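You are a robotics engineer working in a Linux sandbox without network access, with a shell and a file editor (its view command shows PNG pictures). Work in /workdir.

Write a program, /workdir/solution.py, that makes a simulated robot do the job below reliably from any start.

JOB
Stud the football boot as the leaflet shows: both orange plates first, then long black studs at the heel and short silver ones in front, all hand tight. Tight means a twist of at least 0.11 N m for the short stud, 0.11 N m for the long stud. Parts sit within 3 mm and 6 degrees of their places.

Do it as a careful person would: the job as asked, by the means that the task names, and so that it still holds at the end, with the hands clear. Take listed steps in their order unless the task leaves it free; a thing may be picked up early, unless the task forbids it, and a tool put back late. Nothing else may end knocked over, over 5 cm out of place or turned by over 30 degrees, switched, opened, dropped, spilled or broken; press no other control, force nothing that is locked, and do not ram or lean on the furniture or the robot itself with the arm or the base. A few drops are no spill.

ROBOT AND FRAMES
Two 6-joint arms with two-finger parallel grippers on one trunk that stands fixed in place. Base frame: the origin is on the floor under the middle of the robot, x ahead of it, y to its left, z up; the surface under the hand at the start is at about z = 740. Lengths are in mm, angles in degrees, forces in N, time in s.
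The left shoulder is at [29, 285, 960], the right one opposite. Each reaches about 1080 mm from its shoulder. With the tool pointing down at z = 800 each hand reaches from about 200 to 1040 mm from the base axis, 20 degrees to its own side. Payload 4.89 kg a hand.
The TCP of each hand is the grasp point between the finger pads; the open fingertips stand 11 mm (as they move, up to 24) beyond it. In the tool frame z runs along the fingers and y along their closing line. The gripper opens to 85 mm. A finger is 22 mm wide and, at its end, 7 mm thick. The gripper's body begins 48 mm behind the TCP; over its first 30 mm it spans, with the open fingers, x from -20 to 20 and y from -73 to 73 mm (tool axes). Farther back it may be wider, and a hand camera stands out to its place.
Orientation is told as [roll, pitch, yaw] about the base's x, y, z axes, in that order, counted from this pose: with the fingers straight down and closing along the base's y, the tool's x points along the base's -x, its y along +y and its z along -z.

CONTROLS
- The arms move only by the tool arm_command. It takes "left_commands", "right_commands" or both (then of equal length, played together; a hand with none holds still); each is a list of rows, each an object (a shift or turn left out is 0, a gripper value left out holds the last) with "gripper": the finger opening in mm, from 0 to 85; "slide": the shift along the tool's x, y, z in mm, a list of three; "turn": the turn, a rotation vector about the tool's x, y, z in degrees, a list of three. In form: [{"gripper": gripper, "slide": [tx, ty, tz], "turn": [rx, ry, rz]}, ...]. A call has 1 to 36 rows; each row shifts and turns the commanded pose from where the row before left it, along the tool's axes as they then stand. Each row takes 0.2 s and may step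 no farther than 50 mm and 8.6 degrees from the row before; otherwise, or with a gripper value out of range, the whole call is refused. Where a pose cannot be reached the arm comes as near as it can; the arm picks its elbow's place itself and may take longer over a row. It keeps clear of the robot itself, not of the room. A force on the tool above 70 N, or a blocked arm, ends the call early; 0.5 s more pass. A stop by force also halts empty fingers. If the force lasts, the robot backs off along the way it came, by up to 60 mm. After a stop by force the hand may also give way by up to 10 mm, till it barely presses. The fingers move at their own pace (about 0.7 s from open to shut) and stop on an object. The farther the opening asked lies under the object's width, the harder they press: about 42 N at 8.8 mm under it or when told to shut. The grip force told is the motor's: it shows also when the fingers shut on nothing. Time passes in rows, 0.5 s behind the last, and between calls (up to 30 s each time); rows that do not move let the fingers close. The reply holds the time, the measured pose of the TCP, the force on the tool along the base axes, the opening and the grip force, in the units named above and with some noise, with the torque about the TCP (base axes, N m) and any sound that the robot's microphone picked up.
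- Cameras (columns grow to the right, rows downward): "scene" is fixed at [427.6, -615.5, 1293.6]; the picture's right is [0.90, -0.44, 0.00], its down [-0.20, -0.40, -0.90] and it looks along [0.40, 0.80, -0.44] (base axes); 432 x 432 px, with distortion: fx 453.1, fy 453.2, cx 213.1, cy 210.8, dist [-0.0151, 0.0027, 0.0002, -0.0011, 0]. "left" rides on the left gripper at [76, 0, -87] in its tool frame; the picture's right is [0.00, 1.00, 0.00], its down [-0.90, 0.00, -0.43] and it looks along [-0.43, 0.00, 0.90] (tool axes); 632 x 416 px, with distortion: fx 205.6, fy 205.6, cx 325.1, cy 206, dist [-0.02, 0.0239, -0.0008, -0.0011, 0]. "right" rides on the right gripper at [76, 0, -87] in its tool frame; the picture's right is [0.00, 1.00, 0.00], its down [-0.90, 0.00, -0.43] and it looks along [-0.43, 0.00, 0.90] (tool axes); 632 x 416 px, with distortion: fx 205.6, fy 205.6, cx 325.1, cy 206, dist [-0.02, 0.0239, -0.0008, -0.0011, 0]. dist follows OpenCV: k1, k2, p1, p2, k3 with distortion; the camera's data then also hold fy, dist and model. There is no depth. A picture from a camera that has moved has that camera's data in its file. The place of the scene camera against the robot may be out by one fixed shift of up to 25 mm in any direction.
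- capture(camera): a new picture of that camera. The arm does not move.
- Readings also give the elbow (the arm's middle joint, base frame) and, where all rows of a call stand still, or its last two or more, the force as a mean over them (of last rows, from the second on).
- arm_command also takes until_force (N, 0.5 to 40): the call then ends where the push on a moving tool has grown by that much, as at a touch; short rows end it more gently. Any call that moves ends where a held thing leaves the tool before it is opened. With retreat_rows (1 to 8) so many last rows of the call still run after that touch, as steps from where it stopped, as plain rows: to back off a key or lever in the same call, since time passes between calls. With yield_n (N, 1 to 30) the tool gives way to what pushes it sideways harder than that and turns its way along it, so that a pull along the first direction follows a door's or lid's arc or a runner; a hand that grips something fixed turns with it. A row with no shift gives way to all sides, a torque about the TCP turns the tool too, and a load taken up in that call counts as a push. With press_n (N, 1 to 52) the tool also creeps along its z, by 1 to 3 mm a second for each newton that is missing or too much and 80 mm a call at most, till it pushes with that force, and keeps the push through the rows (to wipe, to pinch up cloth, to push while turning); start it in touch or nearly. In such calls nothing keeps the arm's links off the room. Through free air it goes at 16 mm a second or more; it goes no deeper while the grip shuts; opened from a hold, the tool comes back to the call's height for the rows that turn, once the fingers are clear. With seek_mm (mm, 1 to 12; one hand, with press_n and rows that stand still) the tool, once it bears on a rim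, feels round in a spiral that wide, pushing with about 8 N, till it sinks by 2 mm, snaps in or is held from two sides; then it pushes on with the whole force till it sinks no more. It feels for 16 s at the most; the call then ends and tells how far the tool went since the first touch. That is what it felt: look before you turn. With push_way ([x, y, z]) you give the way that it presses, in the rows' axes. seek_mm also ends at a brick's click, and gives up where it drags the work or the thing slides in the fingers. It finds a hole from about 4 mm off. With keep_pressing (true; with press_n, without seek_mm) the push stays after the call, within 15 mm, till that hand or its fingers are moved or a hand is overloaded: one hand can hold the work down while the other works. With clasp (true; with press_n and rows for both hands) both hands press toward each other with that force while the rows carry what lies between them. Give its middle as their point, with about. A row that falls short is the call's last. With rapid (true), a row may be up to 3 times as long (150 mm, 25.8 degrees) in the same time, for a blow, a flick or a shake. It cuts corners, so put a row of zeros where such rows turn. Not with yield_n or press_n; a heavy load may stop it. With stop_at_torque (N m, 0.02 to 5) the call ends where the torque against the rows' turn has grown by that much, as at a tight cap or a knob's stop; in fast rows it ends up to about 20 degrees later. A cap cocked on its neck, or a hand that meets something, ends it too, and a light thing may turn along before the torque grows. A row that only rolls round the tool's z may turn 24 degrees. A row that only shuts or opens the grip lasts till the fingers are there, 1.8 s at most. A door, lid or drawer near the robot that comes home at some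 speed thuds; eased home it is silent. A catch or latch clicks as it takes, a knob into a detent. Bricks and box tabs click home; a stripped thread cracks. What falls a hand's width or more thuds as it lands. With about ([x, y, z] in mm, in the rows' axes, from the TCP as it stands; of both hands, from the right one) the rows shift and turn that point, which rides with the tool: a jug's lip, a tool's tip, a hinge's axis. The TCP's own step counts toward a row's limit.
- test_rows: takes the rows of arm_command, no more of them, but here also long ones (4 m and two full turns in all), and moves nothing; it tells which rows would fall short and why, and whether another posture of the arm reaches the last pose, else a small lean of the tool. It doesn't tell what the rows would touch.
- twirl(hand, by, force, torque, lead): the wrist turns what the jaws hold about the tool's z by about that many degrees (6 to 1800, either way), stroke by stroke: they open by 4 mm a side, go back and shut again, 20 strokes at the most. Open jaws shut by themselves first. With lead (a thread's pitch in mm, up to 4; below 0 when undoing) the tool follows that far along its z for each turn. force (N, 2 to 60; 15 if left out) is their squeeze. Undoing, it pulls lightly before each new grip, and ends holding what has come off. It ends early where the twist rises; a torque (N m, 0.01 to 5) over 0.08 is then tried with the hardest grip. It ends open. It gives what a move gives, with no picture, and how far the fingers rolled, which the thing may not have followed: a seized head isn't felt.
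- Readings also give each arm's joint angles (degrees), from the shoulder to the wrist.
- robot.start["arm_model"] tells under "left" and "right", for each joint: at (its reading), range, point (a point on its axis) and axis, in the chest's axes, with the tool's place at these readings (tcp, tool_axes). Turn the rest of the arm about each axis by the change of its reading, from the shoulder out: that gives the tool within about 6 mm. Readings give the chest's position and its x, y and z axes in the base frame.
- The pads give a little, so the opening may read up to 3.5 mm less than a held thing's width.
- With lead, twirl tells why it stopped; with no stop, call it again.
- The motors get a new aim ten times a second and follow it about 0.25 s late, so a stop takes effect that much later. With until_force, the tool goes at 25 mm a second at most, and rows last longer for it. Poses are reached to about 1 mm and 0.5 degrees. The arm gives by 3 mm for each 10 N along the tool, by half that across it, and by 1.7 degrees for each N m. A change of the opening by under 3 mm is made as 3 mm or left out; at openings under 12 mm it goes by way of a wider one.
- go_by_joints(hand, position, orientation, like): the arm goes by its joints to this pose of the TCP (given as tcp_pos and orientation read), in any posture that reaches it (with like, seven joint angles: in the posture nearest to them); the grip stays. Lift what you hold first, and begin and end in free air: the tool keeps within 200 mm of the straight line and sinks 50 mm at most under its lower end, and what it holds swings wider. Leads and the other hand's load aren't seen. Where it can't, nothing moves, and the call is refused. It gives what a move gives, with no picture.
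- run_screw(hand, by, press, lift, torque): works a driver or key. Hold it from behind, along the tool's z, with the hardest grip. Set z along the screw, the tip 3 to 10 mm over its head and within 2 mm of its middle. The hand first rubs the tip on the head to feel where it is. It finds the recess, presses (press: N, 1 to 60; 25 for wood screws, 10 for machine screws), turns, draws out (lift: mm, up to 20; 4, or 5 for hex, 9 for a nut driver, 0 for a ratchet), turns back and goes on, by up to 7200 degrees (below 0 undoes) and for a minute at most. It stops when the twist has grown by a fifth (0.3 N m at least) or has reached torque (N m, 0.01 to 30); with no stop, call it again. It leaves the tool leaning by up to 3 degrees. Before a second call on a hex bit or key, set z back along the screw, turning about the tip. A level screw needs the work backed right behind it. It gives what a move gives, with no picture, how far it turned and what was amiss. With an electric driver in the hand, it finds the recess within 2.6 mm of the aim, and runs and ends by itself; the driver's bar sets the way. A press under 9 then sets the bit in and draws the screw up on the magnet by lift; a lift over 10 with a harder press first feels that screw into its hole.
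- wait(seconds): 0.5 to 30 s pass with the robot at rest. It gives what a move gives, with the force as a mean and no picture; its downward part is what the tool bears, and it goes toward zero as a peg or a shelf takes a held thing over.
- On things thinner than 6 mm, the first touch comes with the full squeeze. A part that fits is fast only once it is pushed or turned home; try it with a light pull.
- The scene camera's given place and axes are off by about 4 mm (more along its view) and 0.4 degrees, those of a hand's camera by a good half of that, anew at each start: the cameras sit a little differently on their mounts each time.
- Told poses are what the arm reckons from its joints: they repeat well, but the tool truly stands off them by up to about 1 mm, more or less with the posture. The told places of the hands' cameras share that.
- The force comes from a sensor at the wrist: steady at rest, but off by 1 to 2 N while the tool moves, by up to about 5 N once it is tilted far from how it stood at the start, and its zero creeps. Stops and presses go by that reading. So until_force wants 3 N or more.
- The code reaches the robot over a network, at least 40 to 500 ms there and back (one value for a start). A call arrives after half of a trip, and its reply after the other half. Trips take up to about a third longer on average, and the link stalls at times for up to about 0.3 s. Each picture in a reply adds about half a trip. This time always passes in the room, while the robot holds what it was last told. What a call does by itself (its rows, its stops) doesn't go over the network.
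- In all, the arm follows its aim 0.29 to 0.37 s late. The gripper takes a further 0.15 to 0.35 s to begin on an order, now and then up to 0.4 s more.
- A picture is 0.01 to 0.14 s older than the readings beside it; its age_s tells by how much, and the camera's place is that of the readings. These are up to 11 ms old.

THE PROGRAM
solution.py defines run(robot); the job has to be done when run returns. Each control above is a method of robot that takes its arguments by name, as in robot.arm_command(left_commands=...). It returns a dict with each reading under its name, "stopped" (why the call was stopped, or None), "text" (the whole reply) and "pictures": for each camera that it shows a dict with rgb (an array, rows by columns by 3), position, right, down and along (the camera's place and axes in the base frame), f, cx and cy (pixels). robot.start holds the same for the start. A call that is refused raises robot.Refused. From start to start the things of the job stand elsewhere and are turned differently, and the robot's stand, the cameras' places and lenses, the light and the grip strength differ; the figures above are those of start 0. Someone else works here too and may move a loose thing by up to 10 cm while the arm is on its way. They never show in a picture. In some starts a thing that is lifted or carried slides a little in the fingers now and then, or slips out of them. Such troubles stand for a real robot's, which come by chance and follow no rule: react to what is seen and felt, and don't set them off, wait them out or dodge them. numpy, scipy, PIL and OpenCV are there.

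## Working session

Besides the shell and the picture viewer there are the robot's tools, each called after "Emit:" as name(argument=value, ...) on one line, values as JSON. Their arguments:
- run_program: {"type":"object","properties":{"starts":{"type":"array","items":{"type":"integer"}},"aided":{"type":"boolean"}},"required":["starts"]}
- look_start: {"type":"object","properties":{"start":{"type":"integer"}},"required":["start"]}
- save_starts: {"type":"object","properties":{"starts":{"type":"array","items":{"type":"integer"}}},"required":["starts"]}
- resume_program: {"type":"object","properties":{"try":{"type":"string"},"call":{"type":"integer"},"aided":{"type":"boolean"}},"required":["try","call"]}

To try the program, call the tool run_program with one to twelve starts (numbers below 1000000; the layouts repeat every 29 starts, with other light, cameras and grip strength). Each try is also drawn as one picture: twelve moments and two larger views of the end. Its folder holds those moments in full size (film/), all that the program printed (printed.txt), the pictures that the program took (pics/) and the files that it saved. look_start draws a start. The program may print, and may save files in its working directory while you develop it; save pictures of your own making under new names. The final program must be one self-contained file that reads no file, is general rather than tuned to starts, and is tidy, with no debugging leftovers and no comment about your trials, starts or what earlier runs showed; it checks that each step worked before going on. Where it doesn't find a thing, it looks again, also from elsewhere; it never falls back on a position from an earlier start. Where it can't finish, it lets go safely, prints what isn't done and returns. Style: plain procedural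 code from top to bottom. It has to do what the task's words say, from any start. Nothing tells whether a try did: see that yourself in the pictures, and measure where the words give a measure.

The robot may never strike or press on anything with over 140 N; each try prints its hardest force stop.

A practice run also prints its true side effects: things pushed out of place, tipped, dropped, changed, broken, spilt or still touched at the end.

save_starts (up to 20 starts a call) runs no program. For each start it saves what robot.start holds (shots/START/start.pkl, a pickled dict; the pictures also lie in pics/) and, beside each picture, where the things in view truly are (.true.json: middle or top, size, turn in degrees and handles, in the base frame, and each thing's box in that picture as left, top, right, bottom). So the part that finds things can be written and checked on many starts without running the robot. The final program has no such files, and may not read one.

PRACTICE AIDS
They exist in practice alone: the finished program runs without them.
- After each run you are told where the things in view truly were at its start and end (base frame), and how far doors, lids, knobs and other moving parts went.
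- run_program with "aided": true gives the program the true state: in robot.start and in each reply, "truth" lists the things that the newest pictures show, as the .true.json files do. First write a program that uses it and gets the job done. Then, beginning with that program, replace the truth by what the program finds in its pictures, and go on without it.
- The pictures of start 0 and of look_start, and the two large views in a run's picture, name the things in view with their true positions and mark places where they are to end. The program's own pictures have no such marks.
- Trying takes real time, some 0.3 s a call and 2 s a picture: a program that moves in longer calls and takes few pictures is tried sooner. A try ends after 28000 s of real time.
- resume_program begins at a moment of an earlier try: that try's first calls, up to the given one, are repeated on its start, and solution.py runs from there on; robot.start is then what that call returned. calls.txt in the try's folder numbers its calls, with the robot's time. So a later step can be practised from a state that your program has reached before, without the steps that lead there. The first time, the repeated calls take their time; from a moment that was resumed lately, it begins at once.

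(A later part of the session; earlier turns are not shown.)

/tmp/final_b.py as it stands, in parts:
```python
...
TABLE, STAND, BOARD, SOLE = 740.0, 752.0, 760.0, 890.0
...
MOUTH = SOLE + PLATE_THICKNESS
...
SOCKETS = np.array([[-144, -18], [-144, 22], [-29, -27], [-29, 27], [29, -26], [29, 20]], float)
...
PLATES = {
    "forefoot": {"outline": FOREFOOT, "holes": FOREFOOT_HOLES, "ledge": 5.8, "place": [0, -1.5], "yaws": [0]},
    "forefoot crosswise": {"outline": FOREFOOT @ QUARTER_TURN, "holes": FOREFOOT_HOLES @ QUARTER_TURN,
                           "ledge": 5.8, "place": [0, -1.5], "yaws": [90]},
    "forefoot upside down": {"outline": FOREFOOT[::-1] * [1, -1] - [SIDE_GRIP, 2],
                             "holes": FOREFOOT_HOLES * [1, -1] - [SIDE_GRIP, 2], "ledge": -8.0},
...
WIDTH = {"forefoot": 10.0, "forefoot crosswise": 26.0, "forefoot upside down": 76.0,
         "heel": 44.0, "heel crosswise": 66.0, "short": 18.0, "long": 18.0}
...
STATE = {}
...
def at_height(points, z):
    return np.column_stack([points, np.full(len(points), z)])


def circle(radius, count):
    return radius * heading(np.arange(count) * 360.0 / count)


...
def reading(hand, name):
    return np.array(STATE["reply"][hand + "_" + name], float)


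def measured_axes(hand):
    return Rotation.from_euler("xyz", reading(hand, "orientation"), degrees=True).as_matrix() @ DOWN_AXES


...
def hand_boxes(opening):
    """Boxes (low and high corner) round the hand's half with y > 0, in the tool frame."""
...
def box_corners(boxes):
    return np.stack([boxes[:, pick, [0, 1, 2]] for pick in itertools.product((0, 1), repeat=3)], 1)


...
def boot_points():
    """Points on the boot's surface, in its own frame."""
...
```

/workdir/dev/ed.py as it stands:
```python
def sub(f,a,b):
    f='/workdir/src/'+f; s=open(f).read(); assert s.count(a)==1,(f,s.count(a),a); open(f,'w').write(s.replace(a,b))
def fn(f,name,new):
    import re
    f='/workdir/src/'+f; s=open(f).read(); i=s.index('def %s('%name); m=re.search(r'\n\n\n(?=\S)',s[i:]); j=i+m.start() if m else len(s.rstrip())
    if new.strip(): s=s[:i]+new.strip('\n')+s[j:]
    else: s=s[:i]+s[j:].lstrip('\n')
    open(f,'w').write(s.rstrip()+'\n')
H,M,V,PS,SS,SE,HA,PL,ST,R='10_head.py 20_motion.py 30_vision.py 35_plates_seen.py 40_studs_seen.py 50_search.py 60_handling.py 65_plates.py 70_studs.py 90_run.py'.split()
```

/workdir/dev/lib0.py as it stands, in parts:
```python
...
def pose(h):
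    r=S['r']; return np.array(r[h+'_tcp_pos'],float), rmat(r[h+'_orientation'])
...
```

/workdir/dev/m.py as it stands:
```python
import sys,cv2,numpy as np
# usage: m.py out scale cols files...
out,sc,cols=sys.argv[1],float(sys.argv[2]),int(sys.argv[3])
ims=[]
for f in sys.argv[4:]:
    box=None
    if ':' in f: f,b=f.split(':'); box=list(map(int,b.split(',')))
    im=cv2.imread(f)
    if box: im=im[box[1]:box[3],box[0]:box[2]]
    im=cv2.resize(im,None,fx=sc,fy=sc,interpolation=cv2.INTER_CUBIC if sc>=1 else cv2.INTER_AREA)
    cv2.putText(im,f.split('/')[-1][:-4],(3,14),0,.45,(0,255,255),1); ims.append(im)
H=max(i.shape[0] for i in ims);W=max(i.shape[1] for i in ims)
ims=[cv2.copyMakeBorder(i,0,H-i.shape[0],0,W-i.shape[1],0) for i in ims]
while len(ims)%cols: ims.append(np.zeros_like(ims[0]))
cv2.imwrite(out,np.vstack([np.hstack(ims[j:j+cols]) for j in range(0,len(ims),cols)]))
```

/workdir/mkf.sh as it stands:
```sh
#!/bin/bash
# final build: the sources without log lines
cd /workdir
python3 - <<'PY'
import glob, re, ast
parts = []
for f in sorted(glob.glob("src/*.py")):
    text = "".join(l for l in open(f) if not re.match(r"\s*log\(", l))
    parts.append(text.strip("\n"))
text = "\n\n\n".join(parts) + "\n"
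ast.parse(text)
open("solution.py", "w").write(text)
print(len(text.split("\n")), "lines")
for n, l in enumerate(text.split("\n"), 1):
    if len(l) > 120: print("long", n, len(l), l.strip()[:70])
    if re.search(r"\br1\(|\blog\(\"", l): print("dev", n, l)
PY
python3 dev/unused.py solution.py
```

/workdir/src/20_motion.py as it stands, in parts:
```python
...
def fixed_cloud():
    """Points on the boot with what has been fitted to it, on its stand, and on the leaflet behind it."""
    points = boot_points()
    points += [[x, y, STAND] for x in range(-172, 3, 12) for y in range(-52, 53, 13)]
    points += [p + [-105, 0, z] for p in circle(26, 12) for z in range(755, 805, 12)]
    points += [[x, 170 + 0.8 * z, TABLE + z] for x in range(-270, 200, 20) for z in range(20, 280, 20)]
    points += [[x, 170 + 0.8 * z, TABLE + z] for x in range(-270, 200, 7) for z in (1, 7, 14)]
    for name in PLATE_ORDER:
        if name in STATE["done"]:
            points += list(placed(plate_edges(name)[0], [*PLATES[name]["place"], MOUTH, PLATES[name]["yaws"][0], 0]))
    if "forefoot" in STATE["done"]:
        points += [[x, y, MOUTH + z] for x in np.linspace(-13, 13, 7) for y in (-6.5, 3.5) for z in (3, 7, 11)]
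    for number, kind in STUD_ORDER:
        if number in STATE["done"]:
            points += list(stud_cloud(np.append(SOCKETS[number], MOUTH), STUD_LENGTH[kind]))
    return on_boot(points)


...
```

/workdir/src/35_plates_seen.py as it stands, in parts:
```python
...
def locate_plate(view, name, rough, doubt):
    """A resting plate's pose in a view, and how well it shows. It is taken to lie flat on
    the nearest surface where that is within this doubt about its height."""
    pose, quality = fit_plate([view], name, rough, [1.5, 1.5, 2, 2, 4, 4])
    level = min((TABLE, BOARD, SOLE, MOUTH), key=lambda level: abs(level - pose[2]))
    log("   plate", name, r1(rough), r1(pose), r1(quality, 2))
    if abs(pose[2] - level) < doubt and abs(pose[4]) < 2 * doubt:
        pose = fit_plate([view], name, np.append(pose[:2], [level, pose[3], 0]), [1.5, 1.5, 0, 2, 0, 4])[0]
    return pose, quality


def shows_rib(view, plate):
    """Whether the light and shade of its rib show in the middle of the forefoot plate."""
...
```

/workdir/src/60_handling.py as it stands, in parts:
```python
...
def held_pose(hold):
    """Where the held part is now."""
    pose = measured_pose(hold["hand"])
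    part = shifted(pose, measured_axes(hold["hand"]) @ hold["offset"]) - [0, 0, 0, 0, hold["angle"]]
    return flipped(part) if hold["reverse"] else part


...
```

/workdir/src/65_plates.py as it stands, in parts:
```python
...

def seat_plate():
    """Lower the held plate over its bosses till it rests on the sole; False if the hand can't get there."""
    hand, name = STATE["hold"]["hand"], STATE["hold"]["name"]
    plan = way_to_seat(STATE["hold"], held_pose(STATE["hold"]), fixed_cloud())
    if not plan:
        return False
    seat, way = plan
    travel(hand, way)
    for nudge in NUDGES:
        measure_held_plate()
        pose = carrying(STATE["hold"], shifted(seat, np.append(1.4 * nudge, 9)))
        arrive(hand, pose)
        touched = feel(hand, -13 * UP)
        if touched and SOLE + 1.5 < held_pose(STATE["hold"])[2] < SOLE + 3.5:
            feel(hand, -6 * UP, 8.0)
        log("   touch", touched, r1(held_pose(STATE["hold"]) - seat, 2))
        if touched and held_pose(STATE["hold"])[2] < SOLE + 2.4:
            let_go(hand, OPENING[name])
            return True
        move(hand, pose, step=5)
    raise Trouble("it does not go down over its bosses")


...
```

```bash
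cd /workdir; python3 - <<'P'
exec(open('dev/ed.py').read())
sub(PS, '''    """A resting plate's pose in a view, and how well it shows. It is taken to lie flat on
    the nearest surface where that is within this doubt about its height."""
''', '''    """A resting plate's pose in a view, and how well it shows. It is taken to lie flat on the nearest surface
    where that is within this doubt about its height. If it is gripped by its edges and is propped on a boss,
    it counts as lying on the sole, where its low edge is."""
''')
sub(PS, '''[1.5, 1.5, 0, 2, 0, 4])[0]
    return pose, quality
''', '''[1.5, 1.5, 0, 2, 0, 4])[0]
        if not PLATES[name]["ledge"]:
            pose[2] = min(level, SOLE)
    return pose, quality
''')
sub(M, '''    points = boot_points()
    points += [[x, y, STAND]''', '''    points = boot_points()
    points += [p + socket for p in circle(5.3, 8) for socket in at_height(SOCKETS, MOUTH)]
    points += [[x, y, STAND]''')
P
./mkh.sh 836 129 "['forefoot']" 2 400
```

```text
(no output)
```

Emit:
resume_program(try="049_start195", call=73)

```text
start 195: the program ran to its end; ended at 288 s after 94 calls; force stops 0; side effects: none; picture: runs/051_start195/film.png
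truly, at the start (base frame, mm): forefoot plate middle [729.0, 417.0, 768.0], turned -96.0 degrees; heel plate middle [831.0, 407.0, 762.0], turned -96.0 degrees; short stud middle [656.0, -1.0, 765.0], turned -72.0 degrees; short stud middle [687.0, -96.0, 765.0], turned -72.0 degrees; short stud middle [905.0, -3.0, 750.0], turned 153.0 degrees; short stud middle [723.0, -32.0, 765.0], turned -72.0 degrees; long stud middle [672.0, -49.0, 768.0], turned -72.0 degrees; long stud middle [738.0, -80.0, 768.0], turned -72.0 degrees; stud holder middle [697.0, -41.0, 750.0], turned -72.0 degrees
truly, at the end (base frame, mm): forefoot plate middle [836.0, 129.0, 898.0], turned -90.0 degrees; heel plate middle [839.0, 274.0, 893.0], turned -90.0 degrees; short stud middle [656.0, -1.0, 765.0], turned -72.0 degrees; short stud middle [687.0, -96.0, 765.0], turned -72.0 degrees; short stud middle [905.0, -3.0, 750.0], turned 153.0 degrees; short stud middle [723.0, -32.0, 765.0], turned -72.0 degrees; long stud middle [672.0, -49.0, 768.0], turned -72.0 degrees; long stud middle [738.0, -80.0, 768.0], turned -72.0 degrees; plate rest middle [774.0, 413.0, 750.0], turned -96.0 degrees; boot leaflet middle [1109.0, 158.0, 873.0], turned -90.0 degrees; stud holder middle [697.0, -41.0, 750.0], turned -72.0 degrees
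The heel plate: it does not go down over its bosses.
dev limit
```

```bash
cd /workdir; grep -v capture runs/051_start195/log.txt | cut -c1-190 | sed -n 5,48p;  grep "held\|touch\|plan\|TROUBLE\|seated" runs/051_start195/log.txt | cut -c1-150
```

```text
#7 t150.8 l n2  [775.6, 438.8, 999.3] [0.2, 0.1, 12.2] F [-0.4, 0.2, -0.2] T [-0.04, -0.07, 0.01] g 85.2 0.1 
   plate heel [848.0, 259.0, 890.0, 10.0, 0.0] [853.4, 254.1, 886.8, 21.0, 5.0] 0.19
   seated? [-15.94, 18.75, 15.56, 8.75, 0.0] 0.03
   seated? [-15.94, 18.75, 15.56, 8.75, 0.0] 0.03
   plan {'hand': 'left', 'name': 'heel', 'reverse': np.False_, 'offset': array([ 0. ,  0. , 22.7]), 'angle': np.float64(0.0)} [850.9, 257.0, 890.0, 15.1, 0.0]
#9 t154.4 l n7  [849.7, 256.8, 964.0] [0.0, -0.1, 15.0] F [-0.1, 0.0, 0.5] T [0.0, -0.02, 0.01] g 85.2 0.1 
#10 t155.8 l n1  [849.5, 256.9, 964.2] [0.0, -0.1, 15.0] F [0.0, 0.0, 0.3] T [-0.01, 0.0, 0.01] g 62.0 0.1 
#11 t157.3 l n4  [851.4, 256.9, 942.0] [0.1, 0.1, 15.0] F [-0.2, 0.1, 0.9] T [-0.02, -0.04, 0.01] g 62.0 0.0 
   plate heel [850.9, 257.0, 890.0, 15.1, 0.0] [848.5, 260.0, 893.8, 17.6, 2.0] 0.25
   refit heel [-3.0, 2.81, 0.0, 2.5, 0.0] 0.25
#13 t159.1 l n3  [848.8, 260.0, 928.6] [0.1, 0.1, 17.7] F [-0.2, 0.1, 0.5] T [-0.02, -0.04, 0.01] g 62.0 0.0 
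#14 t161.4 l n8 {'until_force': 4.0} [849.0, 259.5, 913.1] [0.1, 0.1, 17.7] F [-0.3, 0.2, 0.6] T [-0.03, -0.06, 0.01] g 62.0 0.0 
#15 t163.5 l n1  [848.9, 259.4, 913.1] [0.1, 0.1, 17.6] F [-0.2, -0.2, 0.6] T [0.01, -0.03, 0.01] g 44.0 44.3 
#16 t164.8 l n3  [848.5, 259.6, 923.0] [0.1, 0.1, 17.6] F [0.1, -0.4, -0.5] T [0.06, 0.02, -0.01] g 44.0 43.3 
#17 t167.0 l n7  [840.0, 272.9, 965.0] [-0.1, 0.3, 0.4] F [0.2, -0.5, 0.3] T [0.06, 0.02, 0.01] g 44.0 43.6 
#18 t168.5 l n4  [839.0, 272.9, 943.1] [-0.1, 0.3, 0.4] F [0.1, -0.5, -0.3] T [0.06, -0.01, 0.01] g 44.0 44.1 
   held heel [0.94, 0.19, 3.09, 0.62, 2.62] 0.17
#20 t170.2 l n3  [839.3, 273.0, 918.6] [-0.2, 3.2, 0.0] F [-0.2, 0.1, 0.4] T [-0.01, -0.04, 0.02] g 44.0 43.2 
#21 t172.1 l n7 {'until_force': 4.0} [839.3, 272.8, 913.0] [0.0, 2.9, 0.0] F [0.1, 0.1, 0.8] T [0.0, -0.04, 0.02] g 44.0 44.0 STOP stopped in row 6 (left hand): the force on the tool changed
#22 t173.6 l n3 {'until_force': 8.0} [839.2, 272.7, 913.0] [0.0, 3.0, 0.0] F [-0.7, -0.5, 1.7] T [0.08, -0.09, 0.01] g 44.0 44.0 STOP stopped in row 3 (left hand): the force on the tool chan
   touch True [0.3, -0.3, 3.02, 0.0, -0.27]
#23 t174.9 l n3  [839.2, 272.9, 918.9] [-0.1, 3.0, 0.0] F [-0.2, -0.5, -0.4] T [0.07, -0.04, 0.0] g 44.0 43.3 
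   held heel [0.0, 0.38, 0.38, 0.5, 0.0] 0.18
#25 t176.3 l n2  [840.7, 273.3, 919.0] [-0.1, 3.0, 0.0] F [0.0, -0.4, -0.4] T [0.06, -0.01, 0.0] g 44.0 43.9 
#26 t178.0 l n7 {'until_force': 4.0} [841.3, 272.9, 913.6] [-0.1, 3.0, 0.0] F [-0.6, 0.1, 1.1] T [-0.02, -0.02, 0.01] g 44.0 43.0 STOP stopped in row 5 (left hand): the force on the tool cha
   touch True [2.4, -0.13, 3.62, 0.01, -0.28]
#27 t179.3 l n3  [841.3, 272.7, 918.9] [-0.1, 3.0, 0.0] F [0.4, -0.2, 0.1] T [0.02, 0.04, 0.0] g 44.0 44.1 
   held heel [0.19, 0.47, 0.09, 0.88, 0.5] 0.18
#29 t180.8 l n2  [838.3, 272.4, 919.4] [-0.1, 3.0, 0.0] F [0.3, -0.5, -0.1] T [0.08, 0.04, -0.01] g 44.0 43.5 
#30 t181.9 l n2  [837.6, 273.8, 919.3] [-0.1, 3.0, 0.0] F [0.7, -0.6, 0.0] T [0.08, 0.07, 0.0] g 44.0 43.6 
#31 t183.7 l n7 {'until_force': 4.0} [838.1, 273.1, 913.1] [-0.1, 2.8, 0.0] F [-0.1, -0.6, 1.2] T [0.06, -0.08, 0.01] g 44.0 43.5 STOP stopped in row 6 (left hand): the force on the tool cha
#32 t185.2 l n3 {'until_force': 8.0} [838.1, 273.2, 913.1] [-0.1, 2.7, 0.0] F [0.0, -0.2, 1.2] T [-0.02, -0.06, 0.01] g 44.0 43.7 STOP stopped in row 3 (left hand): the force on the tool cha
   touch True [-0.69, 0.17, 3.11, 0.0, 0.02]
#33 t186.7 l n3  [837.3, 273.6, 918.9] [-0.1, 2.8, 0.0] F [0.0, -0.1, -1.0] T [0.02, -0.01, 0.0] g 44.0 43.5 
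   held heel [0.19, 0.28, 0.09, 0.62, 0.25] 0.18
#35 t188.2 l n2  [838.8, 274.8, 918.8] [-0.1, 2.8, 0.0] F [0.0, 0.0, -0.4] T [0.0, -0.01, 0.01] g 44.0 43.7 
#36 t189.9 l n7 {'until_force': 4.0} [839.1, 273.9, 913.1] [-0.1, 2.8, 0.0] F [0.3, -0.3, 0.6] T [-0.02, 0.02, 0.0] g 44.0 43.5 STOP stopped in row 6 (left hand): the force on the tool chang
#37 t191.3 l n3 {'until_force': 8.0} [839.1, 273.9, 913.1] [-0.1, 2.8, 0.0] F [-0.3, -0.5, 1.3] T [-0.01, -0.01, 0.0] g 44.0 43.5 STOP stopped in row 3 (left hand): the force on the tool cha
   touch True [0.27, 0.87, 3.11, 0.0, -0.08]
#38 t192.6 l n3  [839.6, 274.7, 918.6] [-0.1, 2.8, 0.0] F [0.1, -0.3, -0.4] T [0.03, 0.0, 0.0] g 44.0 43.5 
   held heel [0.19, 0.28, 0.09, 0.75, 0.38] 0.18
#40 t194.1 l n2  [839.5, 272.0, 918.6] [-0.1, 2.8, 0.0] F [0.1, 0.3, -0.6] T [-0.03, 0.01, 0.01] g 44.0 43.3 
#41 t195.2 l n2  [838.9, 271.2, 919.4] [-0.1, 2.8, 0.0] F [0.4, 0.0, -0.2] T [0.01, 0.06, 0.0] g 44.0 43.7 
#42 t197.1 l n7 {'until_force': 4.0} [838.7, 271.5, 913.1] [-0.1, 2.8, 0.0] F [-0.4, -0.2, 0.8] T [0.05, -0.08, 0.02] g 44.0 43.6 STOP stopped in row 6 (left hand): the force on the tool cha
   seated? [-15.94, 18.75, 15.56, 8.75, 0.0] 0.03
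   seated? [-15.94, 18.75, 15.56, 8.75, 0.0] 0.03
   plan {'hand': 'left', 'name': 'heel', 'reverse': np.False_, 'offset': array([ 0. ,  0. , 22.7]), 'angle': np.float64(0.0)} [850.9, 257.0, 890.0, 15
   held heel [0.94, 0.19, 3.09, 0.62, 2.62] 0.17
   touch True [0.3, -0.3, 3.02, 0.0, -0.27]
   held heel [0.0, 0.38, 0.38, 0.5, 0.0] 0.18
   touch True [2.4, -0.13, 3.62, 0.01, -0.28]
   held heel [0.19, 0.47, 0.09, 0.88, 0.5] 0.18
   touch True [-0.69, 0.17, 3.11, 0.0, 0.02]
   held heel [0.19, 0.28, 0.09, 0.62, 0.25] 0.18
   touch True [0.27, 0.87, 3.11, 0.0, -0.08]
   held heel [0.19, 0.28, 0.09, 0.75, 0.38] 0.18
   touch True [-0.13, -1.53, 3.11, 0.0, -0.08]
   held heel [0.0, 0.28, 0.38, 0.62, 0.0] 0.18
   touch True [1.37, 0.47, 3.21, 0.0, -0.08]
   held heel [0.0, 0.28, 0.28, 0.75, 0.25] 0.18
   touch True [-0.65, -1.0, 2.81, -0.0, 0.43]
   held heel [-0.09, 0.28, 0.66, 0.75, -0.25] 0.18
   touch True [1.14, -1.67, 3.32, 0.01, -0.18]
   held heel [0.09, 0.38, 2.16, 1.0, 0.0] 0.16
   touch True [-0.87, 0.54, 5.57, 0.01, -0.18]
TROUBLE The heel plate it does not go down over its bosses
   seated? [6.38, -7.12, 2.62, 1.5, 0.0] 0.02
   seated? [6.38, -7.12, 2.62, 1.5, 0.0] 0.02
   plan {'hand': 'left', 'name': 'heel', 'reverse': np.False_, 'offset': array([ 0. ,  0. , 22.7]), 'angle': np.float64(0.0)} [704.8, 178.7, 740.0, -8
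   held heel [0.75, 0.19, -0.66, 0.0, 0.62] 0.18
   touch True [0.47, 0.1, 0.3, 0.1, 0.1]
   seated? [0.75, 0.28, 0.28, 0.12, 0.0] 0.22
```

```bash
cd /workdir; python3 - <<'P'
exec(open('dev/ed.py').read())
sub(PL, '''def seat_plate():
    """Lower the held plate over its bosses till it rests on the sole; False if the hand can't get there."""
''', '''def gap_to_sole(hold):
    """How high the held plate is above the sole, or the fingertips if they reach lower."""
    hand = hold["hand"]
    tips = box_corners(hand_boxes(WIDTH[hold["name"]]))[0] @ measured_axes(hand)[2] + reading(hand, "tcp_pos")[2]
    return min(held_pose(hold)[2], *tips) - SOLE


def seat_plate():
    """Lower the held plate over its bosses down to the sole; False if the hand can't get there."""
''')
sub(PL, '''        if touched and SOLE + 1.5 < held_pose(STATE["hold"])[2] < SOLE + 3.5:''', '''        if touched and 1.5 < gap_to_sole(STATE["hold"]) < 3.5:''')
sub(PL, '''        if touched and held_pose(STATE["hold"])[2] < SOLE + 2.4:''', '''        if touched and gap_to_sole(STATE["hold"]) < 2.4:''')
P
./mkh.sh 836 129 "['forefoot']" 2 400
```

```text
(no output)
```

Emit:
resume_program(try="049_start195", call=73)

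```text
start 195: the program ran to its end; ended at 225 s after 51 calls; force stops 0; side effects: none; picture: runs/052_start195/film.png
truly, at the start (base frame, mm): forefoot plate middle [729.0, 417.0, 768.0], turned -96.0 degrees; heel plate middle [831.0, 407.0, 762.0], turned -96.0 degrees; short stud middle [656.0, -1.0, 765.0], turned -72.0 degrees; short stud middle [687.0, -96.0, 765.0], turned -72.0 degrees; short stud middle [905.0, -3.0, 750.0], turned 153.0 degrees; short stud middle [723.0, -32.0, 765.0], turned -72.0 degrees; long stud middle [672.0, -49.0, 768.0], turned -72.0 degrees; long stud middle [738.0, -80.0, 768.0], turned -72.0 degrees; stud holder middle [697.0, -41.0, 750.0], turned -72.0 degrees
truly, at the end (base frame, mm): forefoot plate middle [836.0, 129.0, 898.0], turned -90.0 degrees; heel plate middle [839.0, 274.0, 893.0], turned -90.0 degrees; short stud middle [656.0, -1.0, 765.0], turned -72.0 degrees; short stud middle [687.0, -96.0, 765.0], turned -72.0 degrees; short stud middle [905.0, -3.0, 750.0], turned 153.0 degrees; short stud middle [723.0, -32.0, 765.0], turned -72.0 degrees; long stud middle [672.0, -49.0, 768.0], turned -72.0 degrees; long stud middle [738.0, -80.0, 768.0], turned -72.0 degrees; plate rest middle [774.0, 413.0, 750.0], turned -96.0 degrees; boot leaflet middle [1109.0, 158.0, 873.0], turned -90.0 degrees; stud holder middle [697.0, -41.0, 750.0], turned -72.0 degrees
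The heel plate: the picture does not show it seated.
dev limit
```

```bash
cd /workdir; grep -v capture runs/052_start195/log.txt | cut -c1-190 | sed -n 18,80p; ls runs/052_start195/*.png
```

```text
#16 t164.5 l n3  [847.8, 260.2, 922.2] [0.0, 0.1, 17.6] F [-0.4, 0.3, -0.5] T [-0.04, -0.07, 0.0] g 44.3 43.3 
#17 t166.7 l n7  [837.8, 272.8, 965.0] [0.2, 0.2, 0.1] F [0.6, -0.7, 0.1] T [0.1, 0.06, 0.01] g 44.3 43.5 
#18 t168.2 l n4  [837.9, 272.7, 942.6] [0.2, 0.2, 0.2] F [-0.4, -0.4, 0.2] T [0.05, -0.07, 0.01] g 44.3 44.0 
   held heel [0.75, 0.19, 2.44, 0.75, 2.5] 0.16
#20 t169.9 l n3  [837.8, 273.5, 918.8] [-0.1, 2.8, 0.2] F [0.3, -0.2, -0.1] T [0.03, 0.03, 0.02] g 44.3 43.1 
#21 t171.7 l n7 {'until_force': 4.0} [838.3, 272.9, 913.0] [-0.1, 2.8, 0.2] F [-0.1, -0.3, 2.0] T [0.06, -0.02, 0.02] g 44.0 43.1 STOP stopped in row 5 (left hand): the force on the tool cha
   touch True [0.02, -0.14, 2.93, 0.2, -0.2]
#22 t173.1 l n1  [838.3, 272.9, 913.0] [-0.1, 2.8, 0.2] F [-0.1, 0.0, 0.7] T [0.0, -0.03, 0.03] g 61.7 0.0 
#23 t175.2 l n7  [867.6, 273.4, 964.4] [0.0, -0.2, -0.2] F [-0.1, 0.8, -0.2] T [-0.12, -0.03, -0.01] g 61.7 0.1 
#24 t176.5 l n1  [867.6, 273.0, 964.9] [0.0, -0.2, -0.2] F [0.0, 0.3, -0.1] T [-0.04, 0.0, 0.01] g 85.2 0.1 
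#25 t177.6 l n2  [867.7, 272.7, 950.0] [0.0, -0.2, -0.2] F [0.0, -0.1, 0.6] T [0.01, 0.0, 0.01] g 85.2 0.0 
   seated? [-0.56, 7.69, 3.47, -0.62, 0.0] 0.25
   seated? [-0.56, 7.69, 3.47, -0.62, 0.0] 0.25
TROUBLE The heel plate the picture does not show it seated
#27 t179.1 l n2  [867.9, 273.1, 965.1] [0.0, -0.2, -0.2] F [0.1, -0.3, 0.3] T [0.04, 0.01, 0.0] g 85.2 0.0 
#28 t183.0 l n16  [420.6, 547.3, 1149.4] [0.0, -0.2, -0.2] F [0.2, -0.6, -0.1] T [0.09, 0.03, -0.01] g 85.2 0.1 
#29 t188.1 r n21  [738.7, 123.3, 999.6] [-0.2, 0.2, 29.9] F [0.0, -0.5, 0.2] T [0.06, 0.0, -0.01] g 85.2 0.0 
#30 t189.2 r n2  [738.8, 123.0, 999.7] [-0.2, 0.2, 29.8] F [0.1, -0.3, 0.2] T [0.03, 0.0, -0.01] g 85.2 0.0 
   plate heel [842.0, 283.0, 890.0, 10.0, 0.0] [845.6, 290.1, 886.5, -6.0, 4.5] 0.2
   seated? [15.0, 25.5, -11.25, -2.0, 0.0] 0.17
   seated? [15.0, 25.5, -11.25, -2.0, 0.0] 0.17
   plan {'hand': 'left', 'name': 'heel', 'reverse': np.False_, 'offset': array([ 0. ,  0. , 22.7]), 'angle': np.float64(0.0)} [842.6, 286.6, 890.0, -0.2, 0.0]
#32 t195.7 r n21  [419.5, -546.2, 1149.6] [-0.1, 0.0, 0.3] F [-0.2, 0.4, -0.3] T [-0.05, -0.02, 0.0] g 85.2 0.0 
#33 t199.6 l n16  [842.2, 286.8, 965.3] [0.2, 0.0, -0.2] F [-0.2, 0.2, 0.2] T [-0.03, -0.04, 0.01] g 85.2 0.1 
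#34 t201.2 l n1  [842.2, 286.6, 965.6] [0.2, 0.0, -0.2] F [-0.3, -0.2, 0.1] T [0.03, -0.05, 0.02] g 62.3 0.1 
#35 t202.7 l n4  [842.2, 286.6, 942.8] [0.2, 0.0, -0.2] F [0.1, -0.2, -0.2] T [0.02, 0.0, 0.01] g 62.3 0.1 
   plate heel [842.6, 286.6, 890.0, -0.2, 0.0] [837.7, 280.7, 893.5, -0.5, 0.8] 0.24
   refit heel [-5.62, -5.91, 0.0, -0.25, 0.0] 0.24
#37 t204.6 l n3  [837.1, 281.1, 929.3] [0.2, 0.0, -0.2] F [0.2, 0.1, 0.4] T [-0.02, 0.02, 0.01] g 62.3 0.1 
#38 t206.9 l n8 {'until_force': 4.0} [836.9, 280.8, 913.2] [0.2, 0.0, -0.2] F [0.2, -0.2, 0.5] T [0.04, 0.02, 0.02] g 62.3 0.1 
#39 t209.0 l n1  [836.9, 280.8, 913.2] [0.2, 0.0, -0.4] F [0.0, -0.3, 0.9] T [0.06, -0.01, 0.02] g 44.0 43.3 
#40 t210.3 l n3  [836.8, 280.7, 923.2] [0.2, 0.0, -0.4] F [0.0, -0.1, -0.3] T [0.02, -0.01, -0.01] g 44.0 43.4 
#41 t212.2 l n6  [838.1, 273.2, 965.6] [0.2, 0.0, 0.1] F [-0.1, 0.7, 0.1] T [-0.09, -0.02, 0.01] g 44.0 43.2 
#42 t213.8 l n4  [838.3, 273.2, 943.6] [0.2, -0.1, 0.1] F [-0.2, -0.3, -0.1] T [0.05, -0.04, 0.02] g 44.0 43.0 
   held heel [1.12, -0.19, 3.19, -1.0, 2.25] 0.15
#44 t215.5 l n3  [837.6, 273.5, 919.9] [0.0, 1.9, 0.1] F [-0.4, 0.2, 0.9] T [-0.04, -0.08, 0.02] g 44.0 42.9 
#45 t217.3 l n7 {'until_force': 4.0} [837.8, 273.6, 913.9] [0.0, 1.9, 0.1] F [0.3, -0.8, 1.5] T [0.1, 0.0, 0.01] g 44.0 43.5 STOP stopped in row 6 (left hand): the force on the tool changed 
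#46 t218.9 l n3 {'until_force': 8.0} [837.9, 273.6, 913.7] [-0.1, 1.7, 0.1] F [0.5, -0.5, 1.4] T [0.11, 0.01, 0.01] g 44.0 43.2 STOP stopped in row 3 (left hand): the force on the tool chang
   touch True [0.47, 0.57, 3.66, 0.1, 0.55]
#47 t220.3 l n1  [837.8, 273.5, 913.2] [0.1, 2.2, 0.1] F [-0.3, -0.8, -0.2] T [0.13, -0.05, 0.01] g 62.0 0.0 
#48 t222.4 l n7  [867.5, 272.9, 964.7] [-0.1, -0.1, 0.1] F [-0.1, 0.0, -0.1] T [0.0, -0.03, 0.02] g 62.0 0.0 
#49 t223.9 l n1  [867.6, 272.8, 964.9] [-0.1, -0.2, 0.1] F [0.2, 0.0, -0.2] T [0.0, 0.02, 0.01] g 84.9 0.1 
#50 t225.0 l n2  [867.6, 272.7, 950.2] [-0.1, -0.1, 0.1] F [0.1, -0.4, 0.6] T [0.05, 0.02, 0.01] g 84.9 0.0 
   seated? [0.38, 0.47, 0.38, 0.5, 0.0] 0.23
END
runs/052_start195/film.png
runs/052_start195/v_002.png
runs/052_start195/v_005.png
runs/052_start195/v_008.png
runs/052_start195/v_012.png
runs/052_start195/v_019.png
runs/052_start195/v_026.png
runs/052_start195/v_031.png
runs/052_start195/v_036.png
runs/052_start195/v_043.png
runs/052_start195/v_051.png
```

```bash
cd /workdir; P=runs/049_start199/pics; ls $P | grep png | sed -n 13,30p | tr '\n' ' '; python3 dev/m.py v/a.png 0.7 3 $(ls $P/*.png | sed -n 17,28p)
```

```text
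045_left.png 052_left.png 061_left.png 070_left.png 074_left.png 080_left.png 095_right.png 101_left.png 106_left.png 117_right.png 123_left.png 129_left.png 137_left.png 146_left.png 151_right.png 156_right.png 161_right.png 168_left.png 
```

View /workdir/v/a.png

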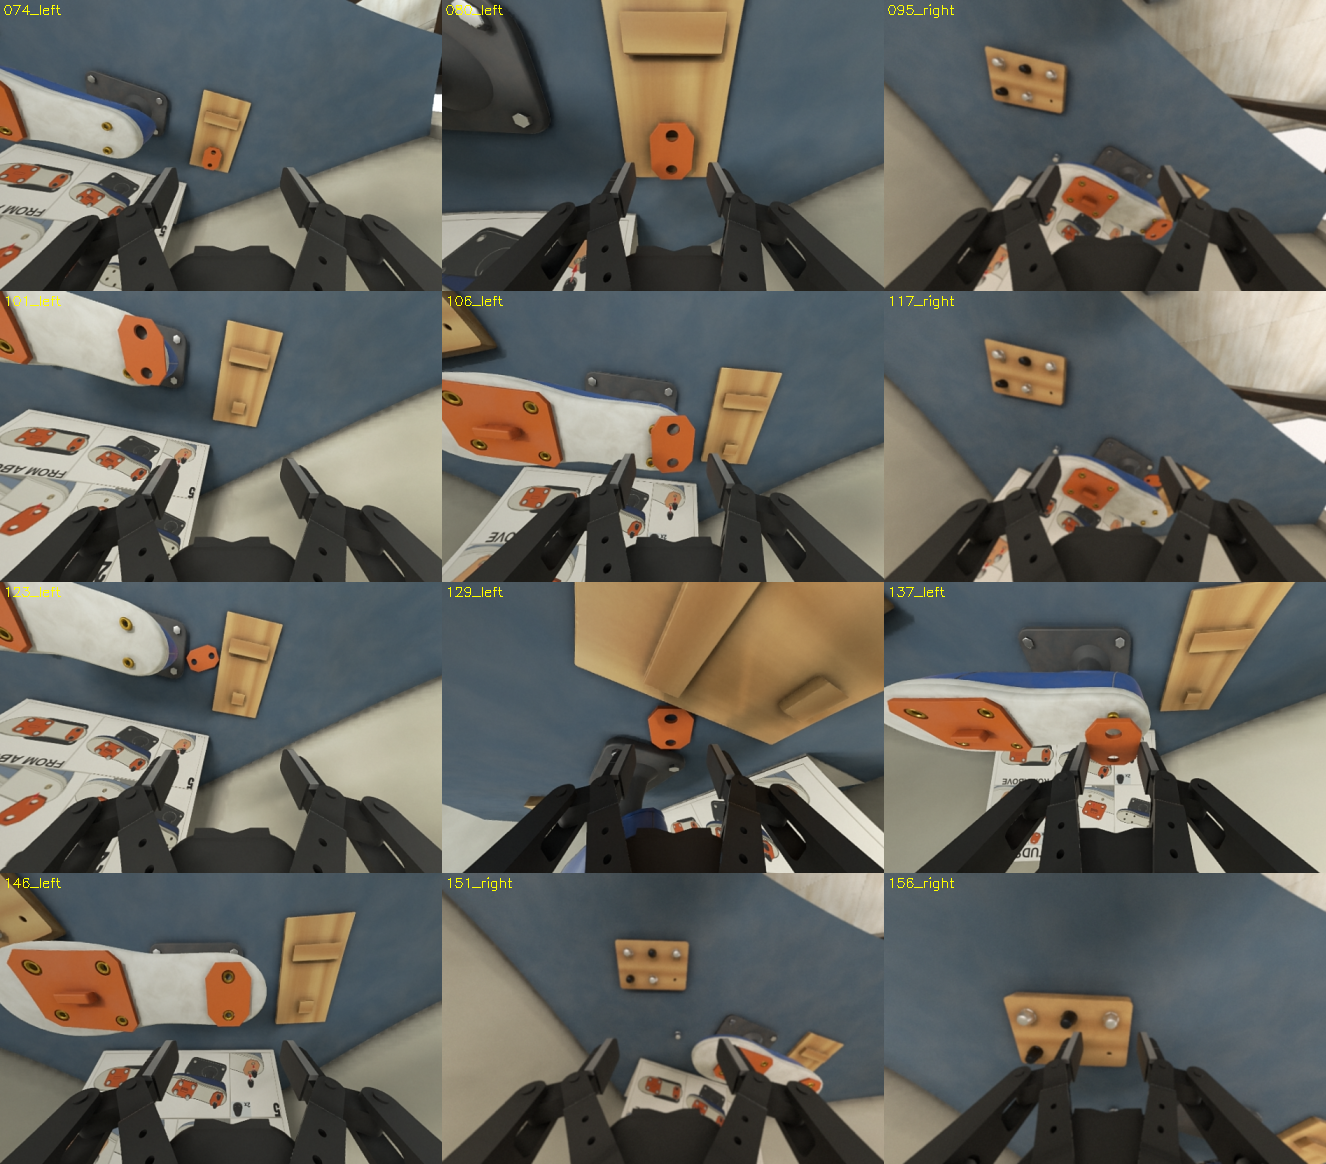

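```bash
cd /workdir; grep -n capture runs/049_start199/calls.txt | sed -n 12,22p | tr '\n' ';'; ./mkh.sh 836 199.5 "['forefoot']" 2 400
```

```text
45:45 107.4 s capture;52:52 120.3 s capture;55:55 126.2 s capture;60:60 137.5 s capture;72:72 167.5 s capture;77:77 181.4 s capture;81:81 188.9 s capture;90:90 211.0 s capture;95:95 225.4 s capture;100:100 238.0 s capture;107:107 254.5 s capture;
```

Emit:
resume_program(try="049_start199", call=72)

```text
start 199: the program ran to its end; ended at 226 s after 31 calls; force stops 0; side effects: none; picture: runs/053_start199/film.png
truly, at the start (base frame, mm): forefoot plate middle [799.0, 499.0, 768.0], turned -87.0 degrees; heel plate middle [901.0, 505.0, 762.0], turned -87.0 degrees; short stud middle [708.0, 17.0, 765.0], turned -68.0 degrees; short stud middle [745.0, -76.0, 765.0], turned -68.0 degrees; short stud middle [897.0, 107.0, 750.0], turned -22.0 degrees; short stud middle [777.0, -10.0, 765.0], turned -68.0 degrees; long stud middle [727.0, -30.0, 768.0], turned -68.0 degrees; long stud middle [795.0, -56.0, 768.0], turned -68.0 degrees; stud holder middle [752.0, -20.0, 750.0], turned -68.0 degrees
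truly, at the end (base frame, mm): forefoot plate middle [837.0, 200.0, 898.0], turned -90.0 degrees; heel plate middle [838.0, 344.0, 893.0], turned -90.0 degrees; short stud middle [708.0, 17.0, 765.0], turned -68.0 degrees; short stud middle [745.0, -76.0, 765.0], turned -68.0 degrees; short stud middle [897.0, 107.0, 750.0], turned -22.0 degrees; short stud middle [777.0, -10.0, 765.0], turned -68.0 degrees; long stud middle [727.0, -30.0, 768.0], turned -68.0 degrees; long stud middle [795.0, -56.0, 768.0], turned -68.0 degrees; plate rest middle [844.0, 502.0, 750.0], turned -87.0 degrees; boot leaflet middle [1116.0, 247.0, 873.0], turned -90.0 degrees; stud holder middle [752.0, -20.0, 750.0], turned -68.0 degrees
dev limit
```

```bash
cd /workdir; grep -v capture runs/053_start199/log.txt | cut -c1-190 | sed -n 5,70p
```

```text
#7 t183.1 l n2  [775.8, 510.5, 1000.6] [0.0, -0.1, 17.7] F [0.4, 0.3, -0.1] T [-0.02, 0.04, -0.02] g 85.2 0.1 
   plate heel [834.0, 365.5, 890.0, 0.0, 0.0] [835.1, 364.6, 892.0, 8.5, 0.5] 0.26
   seated? [-1.12, -9.75, -1.88, 4.5, 0.0] 0.03
   seated? [-1.12, -9.75, -1.88, 4.5, 0.0] 0.03
   plan {'hand': 'left', 'name': 'heel', 'reverse': np.False_, 'offset': array([ 0. ,  0. , 22.7]), 'angle': np.float64(0.0)} [836.4, 363.2, 890.0, 8.5, 0.0]
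#9 t187.5 l n7  [836.6, 364.2, 965.8] [-0.1, -0.1, 8.6] F [0.4, 0.3, 0.3] T [-0.03, 0.05, -0.01] g 85.2 0.1 
#10 t189.2 l n1  [836.5, 364.3, 965.6] [-0.1, -0.1, 8.6] F [0.6, 0.4, 0.4] T [-0.05, 0.07, -0.01] g 62.4 0.0 
#11 t191.1 l n4  [836.7, 364.4, 943.3] [-0.1, -0.1, 8.6] F [0.5, 0.2, 0.6] T [-0.02, 0.06, 0.01] g 62.4 0.1 
   plate heel [836.4, 363.2, 890.0, 8.5, 0.0] [833.5, 365.5, 893.1, 7.0, -0.8] 0.29
   refit heel [-3.75, 1.97, 0.0, -1.62, 0.0] 0.29
#13 t193.9 l n3  [832.9, 365.1, 928.3] [-0.1, 0.0, 7.1] F [0.7, 0.3, 0.6] T [-0.05, 0.1, 0.02] g 62.4 0.0 
#14 t196.6 l n8 {'until_force': 4.0} [832.8, 365.2, 912.1] [-0.1, 0.0, 7.1] F [0.5, 0.0, 0.4] T [0.01, 0.06, 0.02] g 62.4 0.1 
#15 t198.9 l n1  [832.7, 365.3, 912.4] [-0.1, 0.0, 7.1] F [1.0, 0.0, 0.3] T [-0.06, 0.11, 0.01] g 43.9 35.0 
#16 t200.6 l n3  [832.6, 365.4, 922.8] [0.0, 0.0, 7.1] F [0.8, 0.1, -0.4] T [-0.01, 0.1, -0.02] g 43.9 34.8 
#17 t203.1 l n7  [837.8, 343.4, 965.0] [0.1, 0.0, -0.2] F [0.7, 0.8, 0.0] T [-0.11, 0.1, 0.01] g 43.9 34.3 
#18 t205.0 l n4  [837.8, 343.6, 942.3] [0.1, 0.0, -0.2] F [0.9, 0.1, 0.3] T [0.0, 0.13, 0.0] g 43.9 34.3 
   held heel [1.31, -0.47, 2.34, -1.38, 0.75] 0.17
#20 t207.6 l n3  [836.7, 343.8, 918.6] [0.1, 0.7, -0.2] F [0.8, 0.3, 0.3] T [-0.04, 0.1, -0.01] g 43.9 34.7 
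#21 t209.5 l n7 {'until_force': 4.0} [836.8, 343.9, 916.1] [0.1, 0.7, -0.2] F [0.5, 0.2, 1.2] T [0.01, 0.07, 0.01] g 43.9 34.7 STOP stopped in row 4 (left hand): the force on the tool change
   touch True [-0.15, 0.43, 6.03, -0.2, 0.05]
#22 t211.1 l n2  [836.7, 343.8, 919.1] [0.1, 0.7, -0.2] F [0.3, 0.1, -0.3] T [0.0, 0.05, -0.04] g 43.9 34.2 
   held heel [0.38, -0.19, -0.56, -0.75, -0.25] 0.17
#24 t213.4 l n2  [838.0, 343.8, 918.8] [0.1, 0.7, -0.2] F [0.7, 0.2, -0.3] T [-0.02, 0.1, -0.01] g 43.9 35.0 
#25 t215.4 l n7 {'until_force': 4.0} [838.4, 344.9, 913.6] [0.1, 0.7, -0.1] F [1.0, 0.6, 0.5] T [0.0, 0.1, 0.0] g 43.9 34.3 STOP stopped in row 6 (left hand): the force on the tool changed b
#26 t217.3 l n3 {'until_force': 8.0} [838.4, 344.8, 913.4] [0.2, 0.5, -0.1] F [0.4, 1.0, 1.4] T [0.01, 0.01, 0.01] g 43.9 35.0 STOP stopped in row 3 (left hand): the force on the tool change
   touch True [1.52, 1.37, 3.33, -0.1, 0.25]
#27 t219.1 l n1  [837.8, 344.2, 912.4] [-0.1, 0.9, -0.1] F [0.8, 0.6, 0.4] T [-0.07, 0.11, -0.01] g 61.9 0.1 
#28 t221.6 l n7  [868.1, 343.0, 965.4] [0.1, -0.1, -0.1] F [0.5, 0.5, 0.0] T [-0.07, 0.08, 0.01] g 61.9 0.0 
#29 t223.3 l n1  [868.3, 343.0, 965.0] [0.1, -0.1, -0.1] F [0.4, 0.5, -0.1] T [-0.09, 0.06, 0.0] g 85.2 0.1 
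#30 t224.7 l n2  [868.3, 342.9, 950.7] [0.1, -0.1, -0.1] F [0.3, -0.1, 0.5] T [0.03, 0.03, 0.0] g 85.2 0.1 
   seated? [0.75, 1.31, 0.94, 0.0, 0.0] 0.23
END
```

```bash
cd /workdir; ./mkf.sh; cp solution.py /tmp/final_c.py; cp -r src /tmp/src_c
```

```text
1729 lines
unused top: []
```

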